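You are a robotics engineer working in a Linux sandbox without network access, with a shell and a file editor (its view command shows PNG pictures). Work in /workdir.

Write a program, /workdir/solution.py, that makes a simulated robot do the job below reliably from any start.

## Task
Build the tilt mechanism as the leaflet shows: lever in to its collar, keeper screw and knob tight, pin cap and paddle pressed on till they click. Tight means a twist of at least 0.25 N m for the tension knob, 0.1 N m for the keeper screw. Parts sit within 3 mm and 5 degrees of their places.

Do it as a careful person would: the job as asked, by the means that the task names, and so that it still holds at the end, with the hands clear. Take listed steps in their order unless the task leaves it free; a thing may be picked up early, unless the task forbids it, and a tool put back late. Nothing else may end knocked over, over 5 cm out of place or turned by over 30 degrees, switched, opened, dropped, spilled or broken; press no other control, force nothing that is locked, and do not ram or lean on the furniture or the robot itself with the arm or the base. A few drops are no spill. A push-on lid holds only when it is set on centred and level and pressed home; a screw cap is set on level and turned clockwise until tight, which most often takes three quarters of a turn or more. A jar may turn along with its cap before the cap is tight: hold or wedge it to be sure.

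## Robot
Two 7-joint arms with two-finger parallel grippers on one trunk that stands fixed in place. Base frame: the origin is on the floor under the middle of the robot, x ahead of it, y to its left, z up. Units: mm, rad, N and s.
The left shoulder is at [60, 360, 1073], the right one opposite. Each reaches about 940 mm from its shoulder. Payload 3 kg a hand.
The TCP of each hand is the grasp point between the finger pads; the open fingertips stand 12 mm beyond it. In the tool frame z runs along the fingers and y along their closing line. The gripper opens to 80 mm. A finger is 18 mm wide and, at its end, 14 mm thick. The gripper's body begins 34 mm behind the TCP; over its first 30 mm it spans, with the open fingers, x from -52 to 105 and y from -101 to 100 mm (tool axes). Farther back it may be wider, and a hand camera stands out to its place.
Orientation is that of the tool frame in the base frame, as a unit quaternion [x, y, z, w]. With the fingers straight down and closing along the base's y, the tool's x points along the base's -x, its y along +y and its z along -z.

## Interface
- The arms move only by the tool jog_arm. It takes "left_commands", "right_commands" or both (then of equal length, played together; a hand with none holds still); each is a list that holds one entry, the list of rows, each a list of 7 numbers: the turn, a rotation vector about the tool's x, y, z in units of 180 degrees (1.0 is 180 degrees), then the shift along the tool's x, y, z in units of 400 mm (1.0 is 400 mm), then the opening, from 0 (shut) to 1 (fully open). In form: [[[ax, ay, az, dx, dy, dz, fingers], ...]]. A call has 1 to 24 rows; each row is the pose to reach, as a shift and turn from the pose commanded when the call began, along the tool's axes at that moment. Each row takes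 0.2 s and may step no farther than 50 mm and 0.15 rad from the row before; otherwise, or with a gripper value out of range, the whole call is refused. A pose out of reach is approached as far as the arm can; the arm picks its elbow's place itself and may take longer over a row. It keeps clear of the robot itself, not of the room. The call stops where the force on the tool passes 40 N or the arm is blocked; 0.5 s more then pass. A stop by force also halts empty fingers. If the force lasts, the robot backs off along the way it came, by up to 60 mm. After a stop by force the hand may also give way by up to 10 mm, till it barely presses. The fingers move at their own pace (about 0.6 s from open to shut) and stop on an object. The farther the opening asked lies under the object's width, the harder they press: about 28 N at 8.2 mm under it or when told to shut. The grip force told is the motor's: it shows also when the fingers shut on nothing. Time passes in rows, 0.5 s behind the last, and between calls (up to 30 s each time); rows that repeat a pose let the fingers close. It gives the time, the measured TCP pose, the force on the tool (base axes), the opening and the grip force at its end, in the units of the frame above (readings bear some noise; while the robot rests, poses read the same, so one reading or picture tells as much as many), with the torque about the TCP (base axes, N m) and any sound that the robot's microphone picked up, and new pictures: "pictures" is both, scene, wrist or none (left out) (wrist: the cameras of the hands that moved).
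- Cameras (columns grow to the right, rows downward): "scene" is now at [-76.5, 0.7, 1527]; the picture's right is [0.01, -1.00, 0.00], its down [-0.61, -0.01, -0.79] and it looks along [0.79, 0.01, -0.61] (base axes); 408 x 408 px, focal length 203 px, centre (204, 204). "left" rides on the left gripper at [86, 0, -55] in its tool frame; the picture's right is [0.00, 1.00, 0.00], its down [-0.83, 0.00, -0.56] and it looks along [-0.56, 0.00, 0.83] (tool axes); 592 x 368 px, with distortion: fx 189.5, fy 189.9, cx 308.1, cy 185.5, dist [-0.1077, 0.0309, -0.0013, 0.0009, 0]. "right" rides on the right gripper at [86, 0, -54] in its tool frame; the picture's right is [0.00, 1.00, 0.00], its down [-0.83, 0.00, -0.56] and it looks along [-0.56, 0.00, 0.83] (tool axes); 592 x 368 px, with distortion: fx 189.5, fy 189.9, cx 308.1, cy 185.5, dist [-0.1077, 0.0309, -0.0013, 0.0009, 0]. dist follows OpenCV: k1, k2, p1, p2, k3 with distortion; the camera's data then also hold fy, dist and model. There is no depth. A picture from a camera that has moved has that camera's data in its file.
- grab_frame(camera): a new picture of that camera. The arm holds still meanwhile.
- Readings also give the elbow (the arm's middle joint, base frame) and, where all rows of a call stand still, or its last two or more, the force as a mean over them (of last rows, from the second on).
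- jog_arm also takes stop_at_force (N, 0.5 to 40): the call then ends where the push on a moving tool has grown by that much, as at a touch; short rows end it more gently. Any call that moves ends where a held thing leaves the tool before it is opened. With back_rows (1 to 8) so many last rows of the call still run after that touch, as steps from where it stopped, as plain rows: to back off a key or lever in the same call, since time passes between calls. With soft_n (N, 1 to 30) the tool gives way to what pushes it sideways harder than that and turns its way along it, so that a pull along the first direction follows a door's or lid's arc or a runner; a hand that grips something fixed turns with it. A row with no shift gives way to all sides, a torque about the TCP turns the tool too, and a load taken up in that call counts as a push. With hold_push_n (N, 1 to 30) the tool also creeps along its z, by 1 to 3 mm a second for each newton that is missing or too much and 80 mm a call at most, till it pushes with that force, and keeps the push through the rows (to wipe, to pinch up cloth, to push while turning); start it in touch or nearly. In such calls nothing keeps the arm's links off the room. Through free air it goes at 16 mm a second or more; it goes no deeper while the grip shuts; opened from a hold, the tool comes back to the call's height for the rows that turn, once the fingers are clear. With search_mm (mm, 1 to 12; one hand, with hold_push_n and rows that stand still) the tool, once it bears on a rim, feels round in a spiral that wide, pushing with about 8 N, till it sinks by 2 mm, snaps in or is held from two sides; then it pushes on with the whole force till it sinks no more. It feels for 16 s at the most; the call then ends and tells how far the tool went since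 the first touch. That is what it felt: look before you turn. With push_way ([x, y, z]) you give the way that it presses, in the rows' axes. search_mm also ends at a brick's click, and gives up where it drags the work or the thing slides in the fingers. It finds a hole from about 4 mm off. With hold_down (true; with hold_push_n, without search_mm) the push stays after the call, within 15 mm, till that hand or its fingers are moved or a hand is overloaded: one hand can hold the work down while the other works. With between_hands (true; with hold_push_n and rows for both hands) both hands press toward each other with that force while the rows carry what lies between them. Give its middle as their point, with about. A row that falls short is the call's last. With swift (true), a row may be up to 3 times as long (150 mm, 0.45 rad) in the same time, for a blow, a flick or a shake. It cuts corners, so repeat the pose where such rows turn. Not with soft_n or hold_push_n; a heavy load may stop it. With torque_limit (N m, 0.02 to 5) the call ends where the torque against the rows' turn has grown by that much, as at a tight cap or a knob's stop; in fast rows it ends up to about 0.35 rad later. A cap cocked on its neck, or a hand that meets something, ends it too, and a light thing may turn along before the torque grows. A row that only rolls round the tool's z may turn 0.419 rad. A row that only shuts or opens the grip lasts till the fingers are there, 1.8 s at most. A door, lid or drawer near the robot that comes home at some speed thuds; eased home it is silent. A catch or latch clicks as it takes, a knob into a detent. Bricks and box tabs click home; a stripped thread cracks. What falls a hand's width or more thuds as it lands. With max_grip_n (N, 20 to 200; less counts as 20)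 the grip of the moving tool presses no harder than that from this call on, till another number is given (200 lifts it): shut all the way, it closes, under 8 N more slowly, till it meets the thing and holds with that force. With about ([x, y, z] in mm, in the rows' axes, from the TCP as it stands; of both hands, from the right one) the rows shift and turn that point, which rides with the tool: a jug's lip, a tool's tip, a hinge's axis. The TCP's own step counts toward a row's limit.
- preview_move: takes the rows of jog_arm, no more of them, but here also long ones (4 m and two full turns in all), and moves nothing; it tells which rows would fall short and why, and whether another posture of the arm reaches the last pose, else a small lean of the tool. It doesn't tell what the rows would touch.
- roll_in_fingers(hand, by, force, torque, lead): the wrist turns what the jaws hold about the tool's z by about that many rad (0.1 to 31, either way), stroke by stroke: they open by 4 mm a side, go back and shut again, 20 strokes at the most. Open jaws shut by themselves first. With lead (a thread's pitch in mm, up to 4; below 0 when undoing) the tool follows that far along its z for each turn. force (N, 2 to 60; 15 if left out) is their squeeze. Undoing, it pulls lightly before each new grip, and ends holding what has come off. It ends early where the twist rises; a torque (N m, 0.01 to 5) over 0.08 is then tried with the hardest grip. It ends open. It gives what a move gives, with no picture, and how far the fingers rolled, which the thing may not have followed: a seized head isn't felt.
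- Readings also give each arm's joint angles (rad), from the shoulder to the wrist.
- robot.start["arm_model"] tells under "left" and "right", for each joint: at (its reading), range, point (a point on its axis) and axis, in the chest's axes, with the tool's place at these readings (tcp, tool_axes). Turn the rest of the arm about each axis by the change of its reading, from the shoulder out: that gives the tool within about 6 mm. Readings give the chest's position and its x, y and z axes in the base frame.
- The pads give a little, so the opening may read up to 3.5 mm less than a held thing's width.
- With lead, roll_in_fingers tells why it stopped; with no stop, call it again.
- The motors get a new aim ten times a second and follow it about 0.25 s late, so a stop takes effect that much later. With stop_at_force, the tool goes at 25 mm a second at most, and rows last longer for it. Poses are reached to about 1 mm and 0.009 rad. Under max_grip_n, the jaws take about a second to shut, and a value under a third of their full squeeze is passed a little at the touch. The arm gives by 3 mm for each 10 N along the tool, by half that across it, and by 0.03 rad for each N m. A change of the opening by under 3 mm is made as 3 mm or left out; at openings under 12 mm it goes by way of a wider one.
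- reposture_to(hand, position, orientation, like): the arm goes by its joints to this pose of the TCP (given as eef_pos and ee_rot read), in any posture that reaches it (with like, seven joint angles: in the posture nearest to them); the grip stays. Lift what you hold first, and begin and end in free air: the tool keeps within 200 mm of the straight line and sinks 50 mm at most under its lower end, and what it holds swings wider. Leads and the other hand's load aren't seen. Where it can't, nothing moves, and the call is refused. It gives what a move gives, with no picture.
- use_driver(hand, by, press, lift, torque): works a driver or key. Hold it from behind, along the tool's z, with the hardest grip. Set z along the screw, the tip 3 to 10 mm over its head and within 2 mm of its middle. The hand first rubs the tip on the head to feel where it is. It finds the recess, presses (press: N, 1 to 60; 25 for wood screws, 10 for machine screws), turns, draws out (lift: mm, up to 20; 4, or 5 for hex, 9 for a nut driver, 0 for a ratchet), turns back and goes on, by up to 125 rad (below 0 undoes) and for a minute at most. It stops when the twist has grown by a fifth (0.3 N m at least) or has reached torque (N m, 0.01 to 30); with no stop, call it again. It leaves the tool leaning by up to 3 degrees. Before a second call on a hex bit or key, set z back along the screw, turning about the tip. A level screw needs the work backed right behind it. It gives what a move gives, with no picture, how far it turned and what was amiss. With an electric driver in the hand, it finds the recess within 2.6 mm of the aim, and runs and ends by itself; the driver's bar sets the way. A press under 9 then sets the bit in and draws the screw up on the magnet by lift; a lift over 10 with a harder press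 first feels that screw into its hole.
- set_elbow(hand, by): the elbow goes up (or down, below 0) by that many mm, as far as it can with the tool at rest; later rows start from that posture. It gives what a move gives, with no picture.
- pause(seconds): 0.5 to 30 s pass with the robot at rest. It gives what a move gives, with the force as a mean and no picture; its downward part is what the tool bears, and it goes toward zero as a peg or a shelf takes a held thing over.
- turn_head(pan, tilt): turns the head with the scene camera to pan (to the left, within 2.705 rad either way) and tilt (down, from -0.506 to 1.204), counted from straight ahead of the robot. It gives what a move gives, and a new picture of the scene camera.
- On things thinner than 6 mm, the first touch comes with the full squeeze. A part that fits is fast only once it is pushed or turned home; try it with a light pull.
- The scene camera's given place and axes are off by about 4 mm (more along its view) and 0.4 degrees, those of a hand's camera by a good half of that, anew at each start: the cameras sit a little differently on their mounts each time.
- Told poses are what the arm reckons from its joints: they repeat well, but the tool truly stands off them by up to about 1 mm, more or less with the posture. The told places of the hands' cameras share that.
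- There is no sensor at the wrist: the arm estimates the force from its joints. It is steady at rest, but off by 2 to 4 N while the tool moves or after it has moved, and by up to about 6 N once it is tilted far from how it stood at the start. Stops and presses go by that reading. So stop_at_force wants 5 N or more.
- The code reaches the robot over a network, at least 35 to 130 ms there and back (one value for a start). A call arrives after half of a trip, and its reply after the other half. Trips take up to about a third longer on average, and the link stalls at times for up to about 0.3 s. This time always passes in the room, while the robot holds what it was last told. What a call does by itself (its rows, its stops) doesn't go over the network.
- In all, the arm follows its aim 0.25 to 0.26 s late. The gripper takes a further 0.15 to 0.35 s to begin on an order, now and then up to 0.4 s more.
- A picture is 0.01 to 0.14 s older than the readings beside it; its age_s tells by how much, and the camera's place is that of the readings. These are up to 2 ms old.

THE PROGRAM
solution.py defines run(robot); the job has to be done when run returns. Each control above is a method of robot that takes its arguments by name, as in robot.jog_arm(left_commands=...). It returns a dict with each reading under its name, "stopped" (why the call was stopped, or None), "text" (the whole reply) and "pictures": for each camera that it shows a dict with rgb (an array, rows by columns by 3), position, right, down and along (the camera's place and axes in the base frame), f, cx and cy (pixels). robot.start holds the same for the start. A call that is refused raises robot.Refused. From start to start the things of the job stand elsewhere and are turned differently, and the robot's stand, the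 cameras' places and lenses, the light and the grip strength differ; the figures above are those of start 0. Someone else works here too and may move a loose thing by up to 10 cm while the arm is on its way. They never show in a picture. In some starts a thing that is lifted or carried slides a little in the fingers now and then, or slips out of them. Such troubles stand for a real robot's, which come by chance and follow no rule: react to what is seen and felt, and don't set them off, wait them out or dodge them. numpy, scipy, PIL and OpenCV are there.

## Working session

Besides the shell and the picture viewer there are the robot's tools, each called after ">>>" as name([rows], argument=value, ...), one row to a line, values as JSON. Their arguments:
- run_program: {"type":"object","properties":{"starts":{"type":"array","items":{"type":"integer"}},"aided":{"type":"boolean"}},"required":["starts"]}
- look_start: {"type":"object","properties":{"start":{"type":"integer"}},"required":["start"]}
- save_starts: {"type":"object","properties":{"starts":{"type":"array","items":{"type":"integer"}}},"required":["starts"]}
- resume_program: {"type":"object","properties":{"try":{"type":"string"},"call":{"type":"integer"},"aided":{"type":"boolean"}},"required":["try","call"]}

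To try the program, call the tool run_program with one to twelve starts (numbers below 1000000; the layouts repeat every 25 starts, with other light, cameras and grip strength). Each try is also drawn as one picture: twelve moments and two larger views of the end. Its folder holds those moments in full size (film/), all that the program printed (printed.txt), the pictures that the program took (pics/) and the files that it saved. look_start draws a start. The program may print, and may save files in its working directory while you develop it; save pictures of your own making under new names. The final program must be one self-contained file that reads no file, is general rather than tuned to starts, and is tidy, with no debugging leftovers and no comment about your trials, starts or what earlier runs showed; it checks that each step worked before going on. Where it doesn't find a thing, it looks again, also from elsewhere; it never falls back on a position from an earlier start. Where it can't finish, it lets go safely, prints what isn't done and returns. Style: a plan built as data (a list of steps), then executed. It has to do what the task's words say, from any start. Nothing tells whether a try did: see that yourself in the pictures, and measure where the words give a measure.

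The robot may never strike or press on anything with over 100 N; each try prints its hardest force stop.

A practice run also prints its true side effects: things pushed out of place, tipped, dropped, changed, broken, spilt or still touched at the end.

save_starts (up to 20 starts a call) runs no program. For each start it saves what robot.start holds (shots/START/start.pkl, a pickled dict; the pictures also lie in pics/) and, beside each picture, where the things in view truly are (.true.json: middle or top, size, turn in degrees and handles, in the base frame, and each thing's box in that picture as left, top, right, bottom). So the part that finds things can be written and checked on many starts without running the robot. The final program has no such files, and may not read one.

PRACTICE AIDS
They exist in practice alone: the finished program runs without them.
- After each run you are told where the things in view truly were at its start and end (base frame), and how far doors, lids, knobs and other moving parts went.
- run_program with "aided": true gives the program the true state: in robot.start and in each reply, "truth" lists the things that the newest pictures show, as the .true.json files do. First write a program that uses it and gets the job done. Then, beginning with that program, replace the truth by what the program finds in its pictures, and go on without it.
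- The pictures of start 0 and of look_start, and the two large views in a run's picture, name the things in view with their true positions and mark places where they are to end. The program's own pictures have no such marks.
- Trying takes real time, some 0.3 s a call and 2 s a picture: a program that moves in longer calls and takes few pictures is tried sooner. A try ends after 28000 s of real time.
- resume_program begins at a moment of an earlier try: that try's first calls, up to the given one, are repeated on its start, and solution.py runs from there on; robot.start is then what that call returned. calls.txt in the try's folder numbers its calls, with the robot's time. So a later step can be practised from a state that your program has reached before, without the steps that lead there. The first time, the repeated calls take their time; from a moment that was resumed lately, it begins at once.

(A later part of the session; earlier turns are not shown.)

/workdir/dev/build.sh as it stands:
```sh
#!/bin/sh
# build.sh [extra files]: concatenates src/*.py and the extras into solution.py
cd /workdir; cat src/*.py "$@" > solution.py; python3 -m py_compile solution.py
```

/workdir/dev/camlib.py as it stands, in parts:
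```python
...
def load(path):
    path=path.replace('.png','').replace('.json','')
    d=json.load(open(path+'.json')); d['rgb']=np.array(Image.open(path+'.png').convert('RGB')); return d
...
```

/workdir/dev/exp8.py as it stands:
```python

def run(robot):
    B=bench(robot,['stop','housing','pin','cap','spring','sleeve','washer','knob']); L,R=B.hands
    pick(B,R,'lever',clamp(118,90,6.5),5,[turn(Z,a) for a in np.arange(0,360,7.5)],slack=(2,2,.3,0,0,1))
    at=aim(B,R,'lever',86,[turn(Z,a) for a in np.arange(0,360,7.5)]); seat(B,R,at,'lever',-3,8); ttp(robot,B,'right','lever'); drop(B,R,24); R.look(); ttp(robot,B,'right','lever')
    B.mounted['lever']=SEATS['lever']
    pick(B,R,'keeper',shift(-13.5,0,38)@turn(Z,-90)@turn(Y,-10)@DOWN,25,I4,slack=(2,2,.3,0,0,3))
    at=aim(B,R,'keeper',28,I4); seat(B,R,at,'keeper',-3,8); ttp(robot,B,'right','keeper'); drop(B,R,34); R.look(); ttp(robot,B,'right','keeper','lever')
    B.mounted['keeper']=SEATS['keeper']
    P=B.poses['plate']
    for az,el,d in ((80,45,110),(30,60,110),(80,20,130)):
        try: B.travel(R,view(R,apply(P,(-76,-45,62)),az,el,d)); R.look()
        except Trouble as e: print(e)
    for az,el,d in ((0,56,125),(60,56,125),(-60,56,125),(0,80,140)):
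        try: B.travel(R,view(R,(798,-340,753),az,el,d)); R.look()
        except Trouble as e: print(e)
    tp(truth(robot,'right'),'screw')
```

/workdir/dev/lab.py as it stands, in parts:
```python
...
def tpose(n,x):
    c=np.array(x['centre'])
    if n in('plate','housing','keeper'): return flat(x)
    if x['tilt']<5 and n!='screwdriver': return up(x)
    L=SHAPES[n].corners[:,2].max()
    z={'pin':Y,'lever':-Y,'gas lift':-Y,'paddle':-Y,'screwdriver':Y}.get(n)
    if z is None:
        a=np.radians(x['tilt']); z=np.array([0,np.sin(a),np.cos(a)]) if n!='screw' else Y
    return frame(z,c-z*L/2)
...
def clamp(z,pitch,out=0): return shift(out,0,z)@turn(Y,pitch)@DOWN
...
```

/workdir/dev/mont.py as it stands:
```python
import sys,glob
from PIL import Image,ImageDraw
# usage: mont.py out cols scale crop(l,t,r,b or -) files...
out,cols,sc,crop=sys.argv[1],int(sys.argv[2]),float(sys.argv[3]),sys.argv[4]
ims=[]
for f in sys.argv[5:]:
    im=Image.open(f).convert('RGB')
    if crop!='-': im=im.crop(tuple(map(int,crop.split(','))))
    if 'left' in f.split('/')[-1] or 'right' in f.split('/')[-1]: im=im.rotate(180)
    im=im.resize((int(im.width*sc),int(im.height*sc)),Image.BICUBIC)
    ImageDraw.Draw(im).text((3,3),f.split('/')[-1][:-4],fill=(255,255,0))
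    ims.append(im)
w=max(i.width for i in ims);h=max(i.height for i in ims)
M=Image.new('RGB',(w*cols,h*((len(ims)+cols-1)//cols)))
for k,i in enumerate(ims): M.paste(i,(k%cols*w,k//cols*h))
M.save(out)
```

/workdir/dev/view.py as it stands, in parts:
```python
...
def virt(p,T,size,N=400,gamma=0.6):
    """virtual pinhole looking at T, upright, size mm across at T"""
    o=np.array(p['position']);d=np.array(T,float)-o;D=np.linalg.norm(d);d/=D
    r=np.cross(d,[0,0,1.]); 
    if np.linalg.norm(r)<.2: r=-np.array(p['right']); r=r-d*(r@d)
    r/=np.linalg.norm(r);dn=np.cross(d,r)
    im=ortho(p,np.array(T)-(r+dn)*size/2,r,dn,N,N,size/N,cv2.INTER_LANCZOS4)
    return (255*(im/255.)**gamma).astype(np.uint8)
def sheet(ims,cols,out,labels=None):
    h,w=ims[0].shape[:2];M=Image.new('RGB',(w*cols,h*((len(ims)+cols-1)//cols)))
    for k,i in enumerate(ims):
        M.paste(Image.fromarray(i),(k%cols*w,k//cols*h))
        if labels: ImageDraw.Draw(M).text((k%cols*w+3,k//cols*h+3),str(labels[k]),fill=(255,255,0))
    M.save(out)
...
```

```bash
cd /workdir; dev/build.sh dev/lab.py dev/exp8.py
```

```text
(no output)
```

>>> resume_program(try="016_start19", call=145, aided=true)

```text
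start 19: the program ran to its end; ended at 504 s after 51 calls; force stops 0; side effects: none; picture: runs/018_start19/film.png
truly, at the start (base frame, mm): mechanism plate middle [790.0, 140.0, 790.0], turned -90.0 degrees; rubber stop middle [664.0, 470.0, 756.0], turned -90.0 degrees; rocker housing middle [695.0, 300.0, 787.0], turned -90.0 degrees; pivot pin middle [626.0, 421.0, 763.0], turned -180.0 degrees; tension spring middle [841.0, 361.0, 769.0], turned -8.0 degrees; spring sleeve middle [701.0, 560.0, 765.0], turned 137.0 degrees; spring washer middle [755.0, 425.0, 758.0], turned -90.0 degrees; height lever middle [621.0, -90.0, 763.0], turned -180.0 degrees; lever keeper middle [779.0, -214.0, 769.0], turned 77.0 degrees; short gas lift middle [682.0, -140.0, 777.0], turned 0.0 degrees; pin cap middle [795.0, -282.0, 757.0], turned 83.0 degrees; tension knob middle [784.0, 514.0, 770.0], turned -113.0 degrees; height paddle middle [763.0, -149.0, 757.0], turned 94.0 degrees; cross screwdriver middle [835.0, -150.0, 764.0], turned -90.0 degrees
truly, at the end (base frame, mm): mechanism plate middle [691.0, 150.0, 790.0], turned -100.0 degrees; rocker housing middle [705.0, 147.0, 808.0], turned -100.0 degrees; pivot pin middle [697.0, 150.0, 791.0], turned 170.0 degrees; spring sleeve middle [756.0, 139.0, 792.0], turned 5.0 degrees; height lever middle [632.0, 90.0, 799.0], turned -6.0 degrees; lever keeper middle [785.0, -215.0, 769.0], turned 78.0 degrees; short gas lift middle [681.0, -140.0, 777.0], turned 0.0 degrees; pin cap middle [689.0, 107.0, 791.0], turned -10.0 degrees; tension knob middle [755.0, 139.0, 840.0], turned -18.0 degrees; keeper screw middle [798.0, -340.0, 753.0], turned -9.0 degrees; height paddle middle [763.0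, -149.0, 757.0], turned 87.0 degrees; cross screwdriver middle [835.0, -150.0, 764.0], turned -90.0 degrees
missing ['screw', 'screwdriver']
pick lever 25 0.654981217753082
  fit lever [0.06, -0.16, 0.01] [69.21, 69.33, -69.21] sup 0.76 n 146
grip pos [620.  -97.6 769.6] F [-2.1 -0.1  0.6] M [21. -1.  2.] open 7.0 43.1 | 
place lever 28 0.6113554604856948
  fit held lever [0.19, -0.03, -0.18] [0.02, 0.02, 0.0] sup 0.59 n 89
  fit plate [689.58, 150.63, 748.19] [-0.0, 0.0, -10.08] sup 0.56 n 142
lever [-1.2 -1.3  0.3] pos [628.3  83.4 806.4] F [ 2.   0.8 -0.7] M [-6. -8.  9.] open 7.0 43.1 | stopped in row 18 (right hand): touch; 
  T plate {'centre': [691.0, 150.0, 790.0], 'yaw': -100.0, 'tilt': 0, 'foot_top_z': [749.0, 831.0]}
  T lever in plate [-46.9 -68.2  52. ] tilt 90 yaw -14.0 [790.0, 812.0] {}
  T plate {'centre': [691.0, 150.0, 790.0], 'yaw': -100.0, 'tilt': 0, 'foot_top_z': [749.0, 831.0]}
  T lever in plate [-47.7 -69.3  50. ] tilt 91 yaw -6.0 [787.0, 811.0] {}
pick keeper 0 1.1213996142583724
  fit keeper [0.11, 1.54, 0.03] [-0.0, 0.0, 167.55] sup 0.22 n 215
pick stopped pos [ 792.5 -214.   802.8] F [-0.2  0.8  0.3] M [-7. -5. -3.] open 39.0 0.1 | stopped in row 2 (right hand): touch; 
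grip pos [ 792.4 -215.2  803. ] F [0.  2.1 0.3] M [-22.   0.  -5.] open 0.0 31.8 | 
place keeper 0 0.2836984899571555
  fit held keeper [-0.04, 0.75, -0.3] [0.05, 0.01, -0.0] sup 0.12 n 188
  fit plate [691.28, 149.84, 748.81] [-0.0, 0.0, -9.94] sup 0.55 n 461
keeper [-0.1  0.4 -2.8] pos [638.  114.1 840.9] F [-1.   0.8 -0.4] M [  0. -14.   9.] open 0.0 32.1 | 
  T plate {'centre': [691.0, 150.0, 790.0], 'yaw': -100.0, 'tilt': 0, 'foot_top_z': [749.0, 831.0]}
  T keeper in plate [ 156.  -343.1   20. ] tilt 0 yaw 78.0 [749.0, 789.0] {}
  T plate {'centre': [691.0, 150.0, 790.0], 'yaw': -100.0, 'tilt': 0, 'foot_top_z': [749.0, 831.0]}
  T keeper in plate [ 156.  -343.1   20. ] tilt 0 yaw 78.0 [749.0, 789.0] {}
  T lever in plate [-47.7 -69.3  50. ] tilt 91 yaw -6.0 [787.0, 811.0] {}
the right hand did not get through: out of reach
  T screw {'centre': [798.0, -340.0, 753.0], 'yaw': -9.0, 'tilt': 76, 'foot_top_z': [745.0, 762.0]}
```

```bash
cd /workdir; head -8 runs/018*/printed.txt | cut -c1-600;  ls runs/018*/pics/*.png | sed 's#.*/##' | tr '\n' ' '; python3 dev/mont.py tmp/a.png 3 1.0 - runs/018*/pics/*right.png
```

```text
missing ['screw', 'screwdriver']
pick lever 25 0.654981217753082
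  fit lever [0.06, -0.16, 0.01] [69.21, 69.33, -69.21] sup 0.76 n 146
grip pos [620.  -97.6 769.6] F [-2.1 -0.1  0.6] M [21. -1.  2.] open 7.0 43.1 | 
place lever 28 0.6113554604856948
  fit held lever [0.19, -0.03, -0.18] [0.02, 0.02, 0.0] sup 0.59 n 89
  fit plate [689.58, 150.63, 748.19] [-0.0, 0.0, -10.08] sup 0.56 n 142
lever [-1.2 -1.3  0.3] pos [628.3  83.4 806.4] F [ 2.   0.8 -0.7] M [-6. -8.  9.] open 7.0 43.1 | stopped in row 18 (right hand): touch; 
185_scene.png 188_right.png 195_right.png 197_right.png 201_right.png 202_right.png 205_right.png 212_right.png 214_right.png 218_right.png 219_right.png 222_right.png 226_right.png 229_right.png 231_right.png 233_right.png 236_right.png 238_right.png 
```

View /workdir/tmp/a.png

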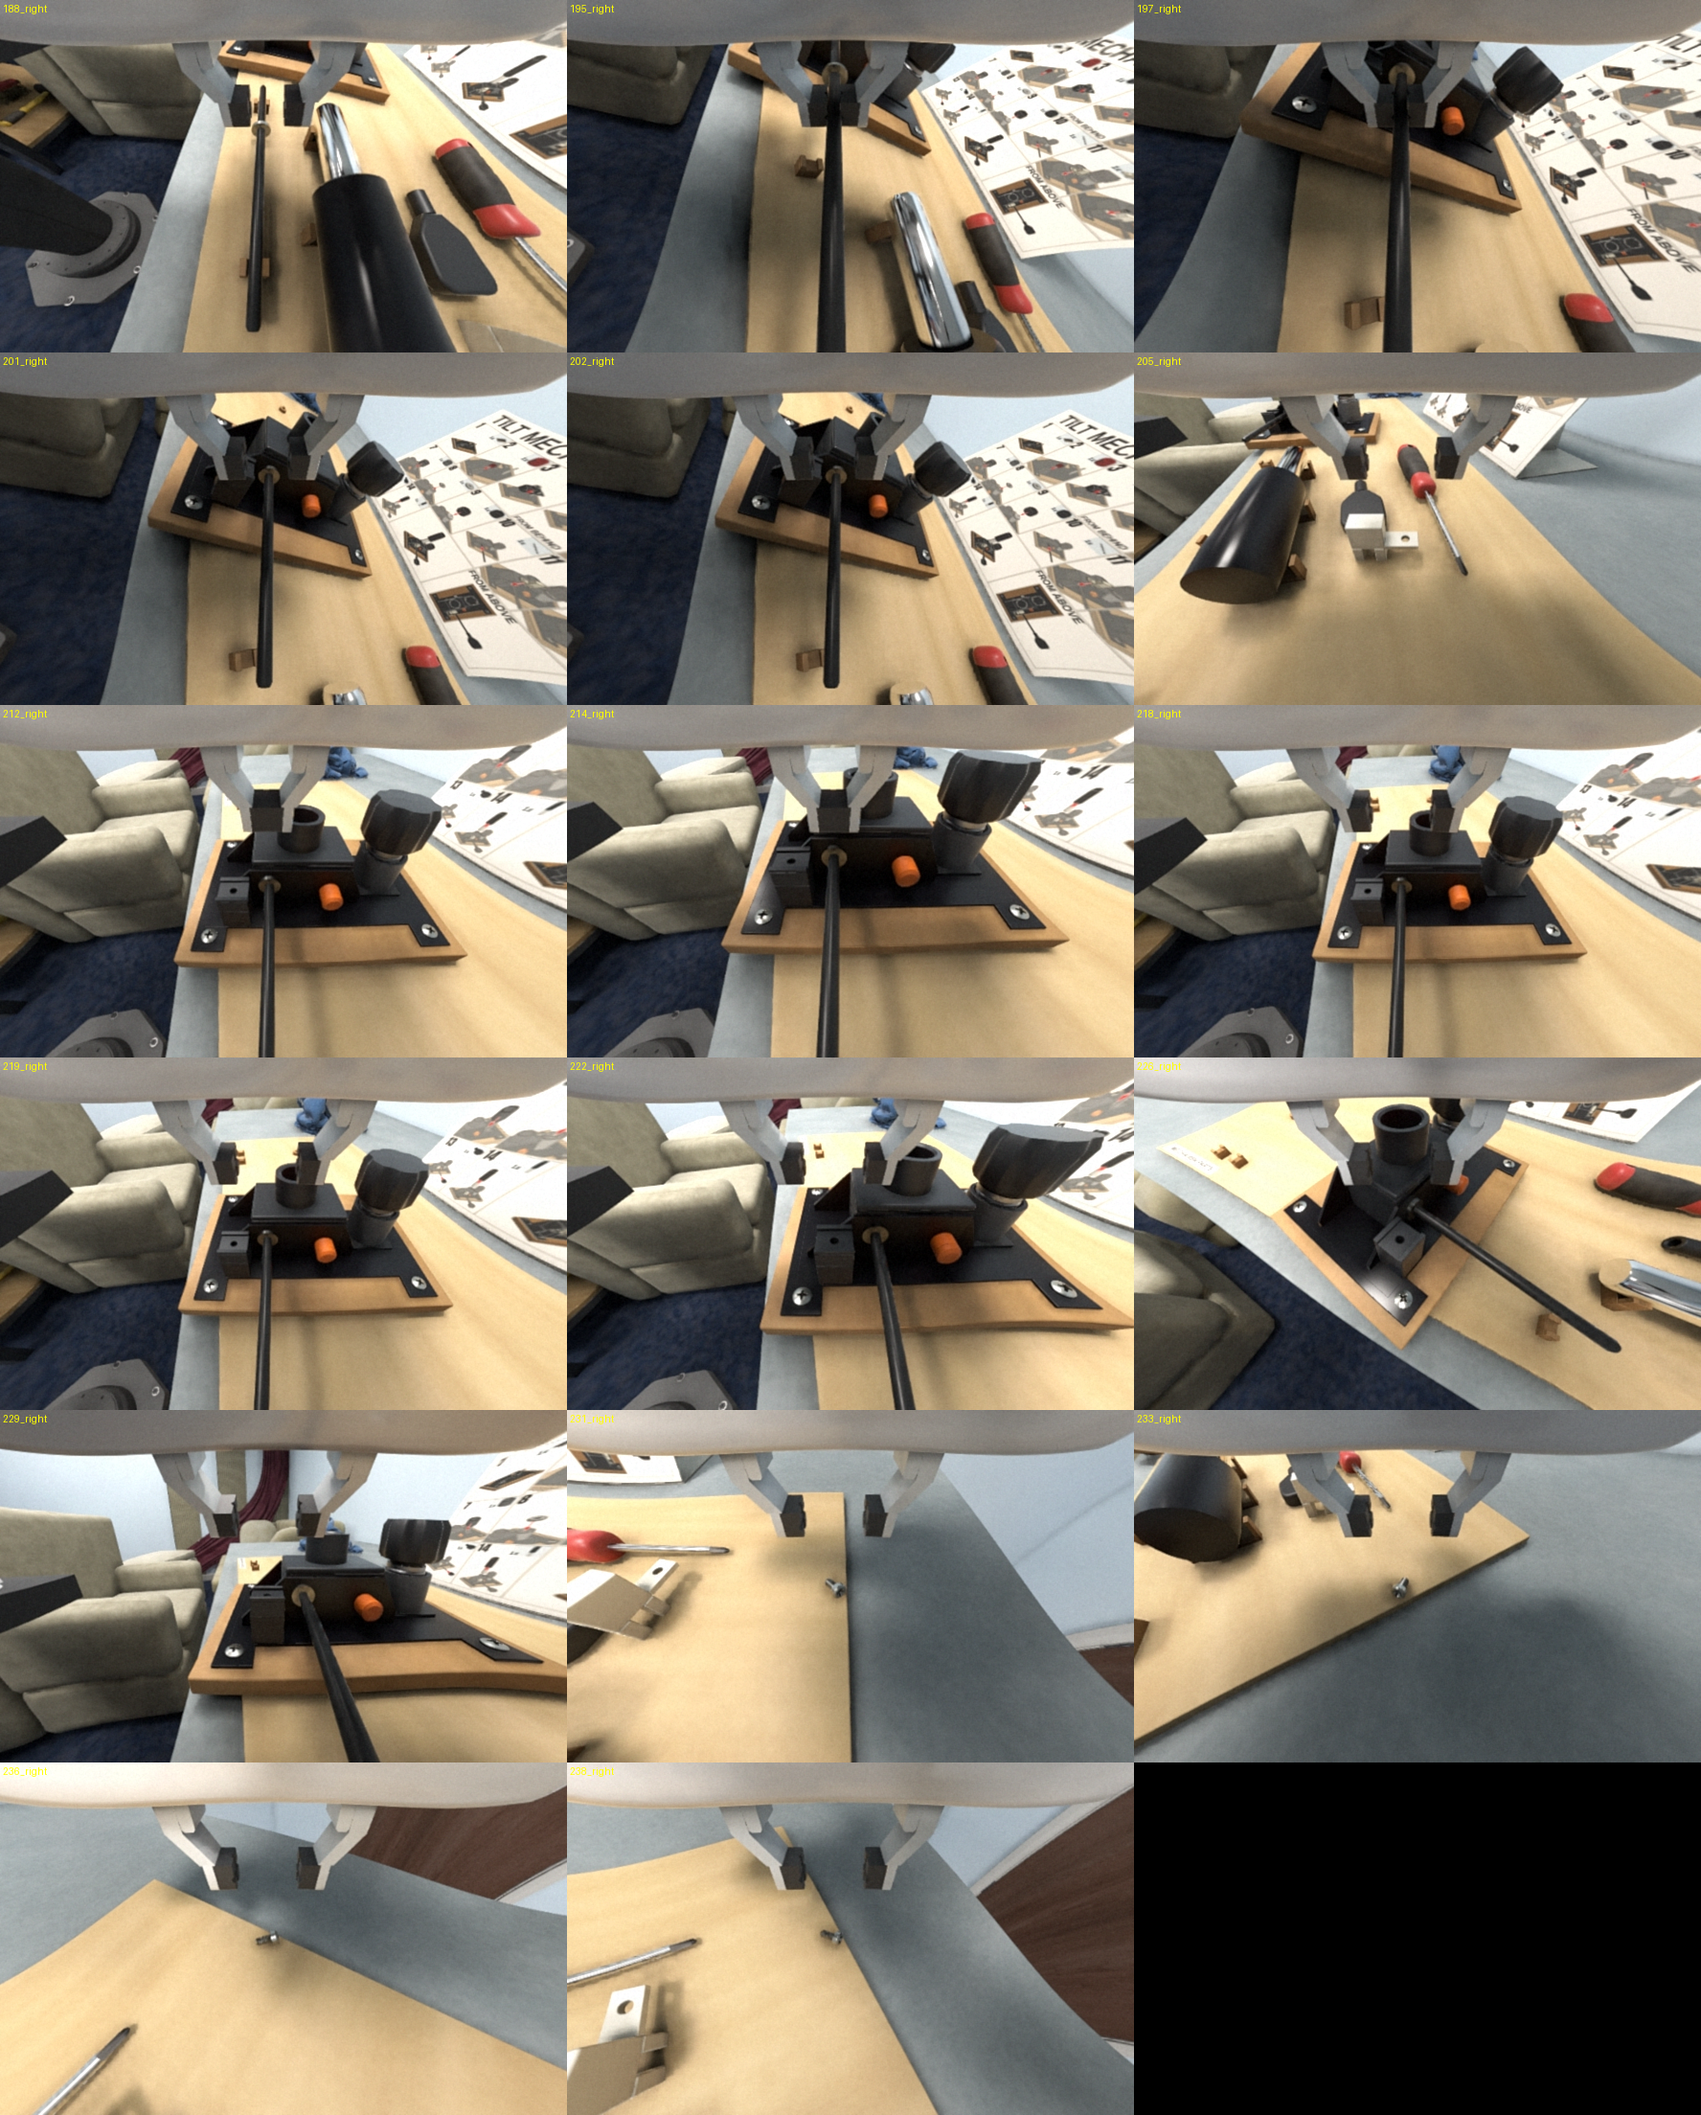

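```bash
cd /workdir
sed -i "s/    if n in('plate','housing','keeper'): return flat(x)/    if n=='keeper': return flat(x)@turn(Z,180)\n    if n in('plate','housing'): return flat(x)/" dev/lab.py
cat > tmp/z.py <<'E'
import sys; sys.path.insert(0,'/workdir/dev')
from view import *
ims=[]
P='runs/018_start19/pics/'
for f in ('231','233','236','238'): ims.append(virt(load(P+f+'_right'),(798,-340,753),36,450,0.8))
for f in ('222','229'): ims.append(virt(load(P+f+'_right'),(755,139,830),90,450,0.5))
for f in ('222','229'): ims.append(virt(load(P+f+'_right'),(620,115,800),70,450,0.5))
sheet(ims,4,'tmp/a.png')
E
python3 tmp/z.py; grep -h -o '"name": "keeper screw[^}]*' shots/*/pics/000_right.true.json | cut -c24-150
```

```text
 "centre": [626.0, -462.0, 744.0], "size": [11.0, 11.0, 16.0], "yaw": 16.0, "tilt": 76, "foot_top_z": [736.0, 753.0]
 "centre": [664.0, -312.0, 753.0], "size": [11.0, 11.0, 16.0], "yaw": 12.0, "tilt": 76, "foot_top_z": [745.0, 762.0], "box": [2
 "centre": [572.0, -258.0, 744.0], "size": [11.0, 11.0, 16.0], "yaw": 90.0, "tilt": 76, "foot_top_z": [736.0, 753.0], "box": [3
 "centre": [704.0, -443.0, 753.0], "size": [11.0, 11.0, 16.0], "yaw": 60.0, "tilt": 75, "foot_top_z": [746.0, 761.0]
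 "centre": [581.0, -353.0, 744.0], "size": [11.0, 11.0, 16.0], "yaw": -121.0, "tilt": 76, "foot_top_z": [736.0, 753.0], "box": 
 "centre": [691.0, -414.0, 753.0], "size": [11.0, 11.0, 16.0], "yaw": -118.0, "tilt": 76, "foot_top_z": [745.0, 762.0]
 "centre": [683.0, -435.0, 753.0], "size": [11.0, 11.0, 16.0], "yaw": -55.0, "tilt": 76, "foot_top_z": [745.0, 762.0]
 "centre": [563.0, -258.0, 744.0], "size": [11.0, 11.0, 16.0], "yaw": 164.0, "tilt": 76, "foot_top_z": [736.0, 753.0], "box": [
 "centre": [572.0, -185.0, 744.0], "size": [11.0, 11.0, 16.0], "yaw": 171.0, "tilt": 76, "foot_top_z": [736.0, 753.0], "box": [
 "centre": [575.0, -184.0, 748.0], "size": [11.0, 11.0, 16.0], "yaw": 165.0, "tilt": 180, "foot_top_z": [740.0, 756.0], "box": 
 "centre": [679.0, -419.0, 753.0], "size": [11.0, 11.0, 16.0], "yaw": 118.0, "tilt": 76, "foot_top_z": [745.0, 762.0], "box": [
 "centre": [614.0, -334.0, 753.0], "size": [11.0, 11.0, 16.0], "yaw": 26.0, "tilt": 75, "foot_top_z": [746.0, 761.0], "box": [1
 "centre": [552.0, -212.0, 744.0], "size": [11.0, 11.0, 16.0], "yaw": -31.0, "tilt": 76, "foot_top_z": [736.0, 753.0], "box": [
 "centre": [617.0, -352.0, 753.0], "size": [11.0, 11.0, 16.0], "yaw": 146.0, "tilt": 76, "foot_top_z": [745.0, 762.0], "box": [
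 "centre": [577.0, -279.0, 744.0], "size": [11.0, 11.0, 16.0], "yaw": 148.0, "tilt": 76, "foot_top_z": [736.0, 753.0], "box": [
 "centre": [702.0, -436.0, 753.0], "size": [11.0, 11.0, 16.0], "yaw": 141.0, "tilt": 75, "foot_top_z": [746.0, 761.0], "box": [
 "centre": [616.0, -390.0, 753.0], "size": [11.0, 11.0, 16.0], "yaw": -169.0, "tilt": 76, "foot_top_z": [745.0, 762.0]
```

View /workdir/tmp/a.png

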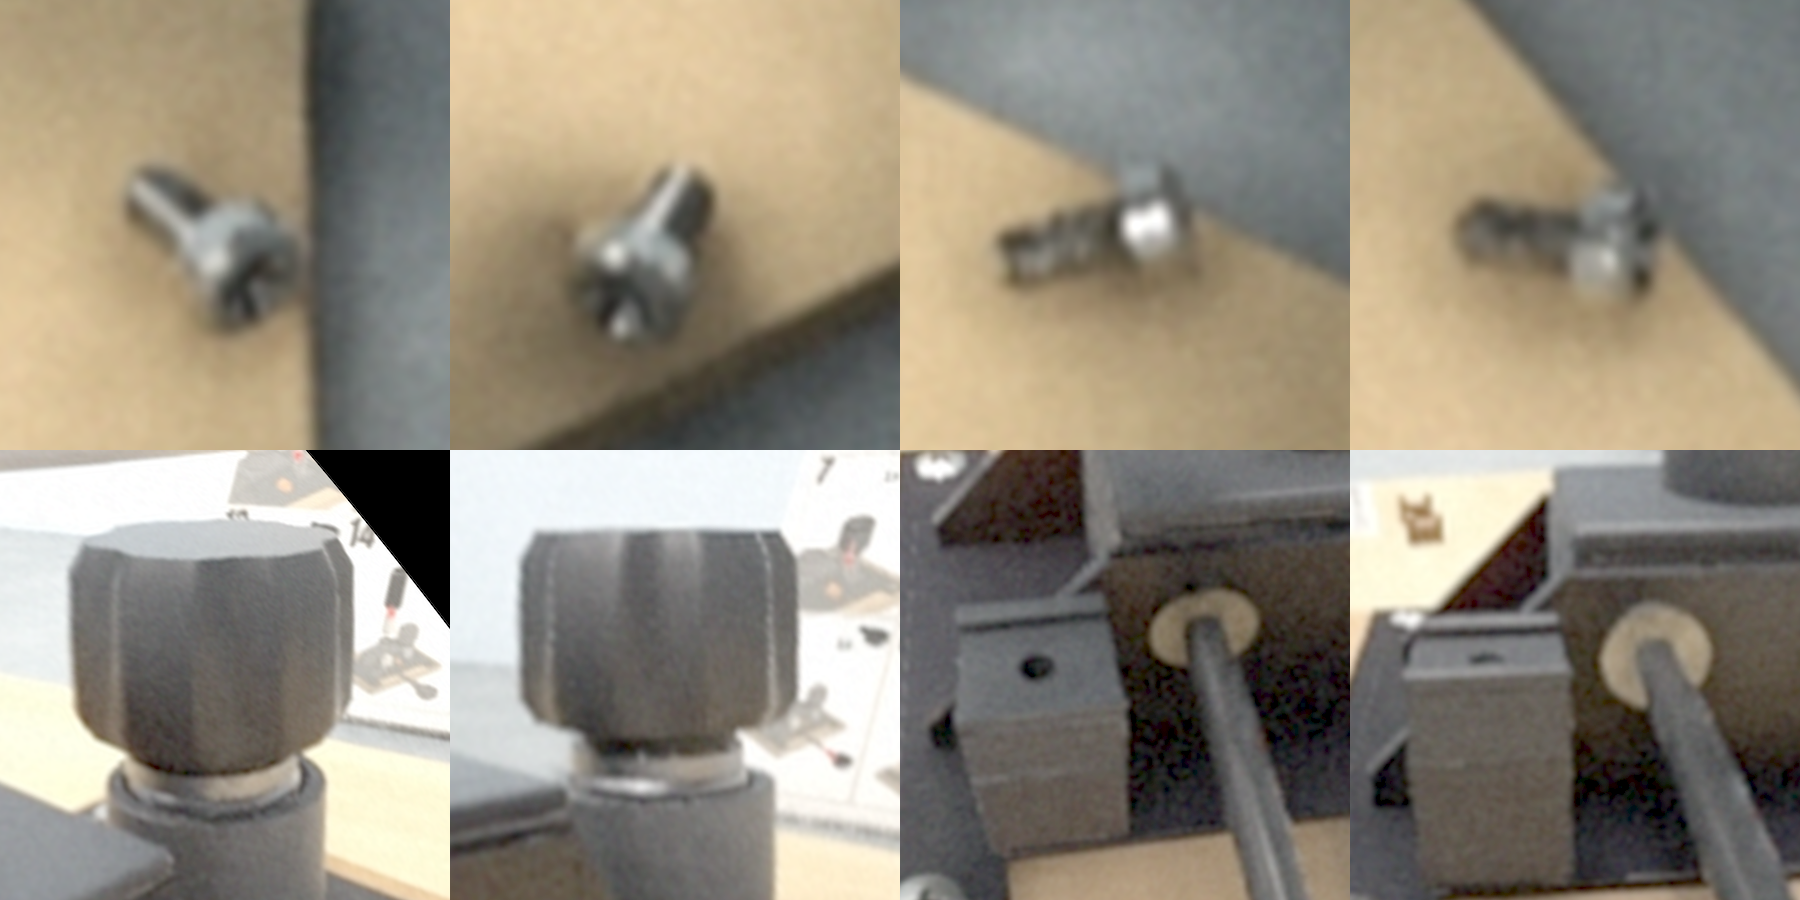

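```bash
cd /workdir; ls; wc -l src/*.py dev/*.py
```

```text
__pycache__
dev
pics
runs
shots
solution.py
src
start0
tmp
  204 src/a_geometry.py
  116 src/b_models.py
  170 src/c_camera.py
  173 src/d_hand.py
  105 src/e_bench.py
   32 dev/camlib.py
   26 dev/exp1.py
   35 dev/exp2.py
   37 dev/exp3.py
   17 dev/exp4.py
   25 dev/exp5.py
   26 dev/exp6.py
   11 dev/exp7.py
   17 dev/exp8.py
   37 dev/explib.py
  113 dev/fitlib.py
   50 dev/kin.py
  105 dev/lab.py
   44 dev/m_fing.py
   57 dev/m_parts.py
   33 dev/m_plate.py
   16 dev/mont.py
   67 dev/off.py
   58 dev/sr.py
    5 dev/sr2.py
    8 dev/t1.py
   24 dev/t2.py
   10 dev/table.py
   33 dev/view.py
 1654 total
```

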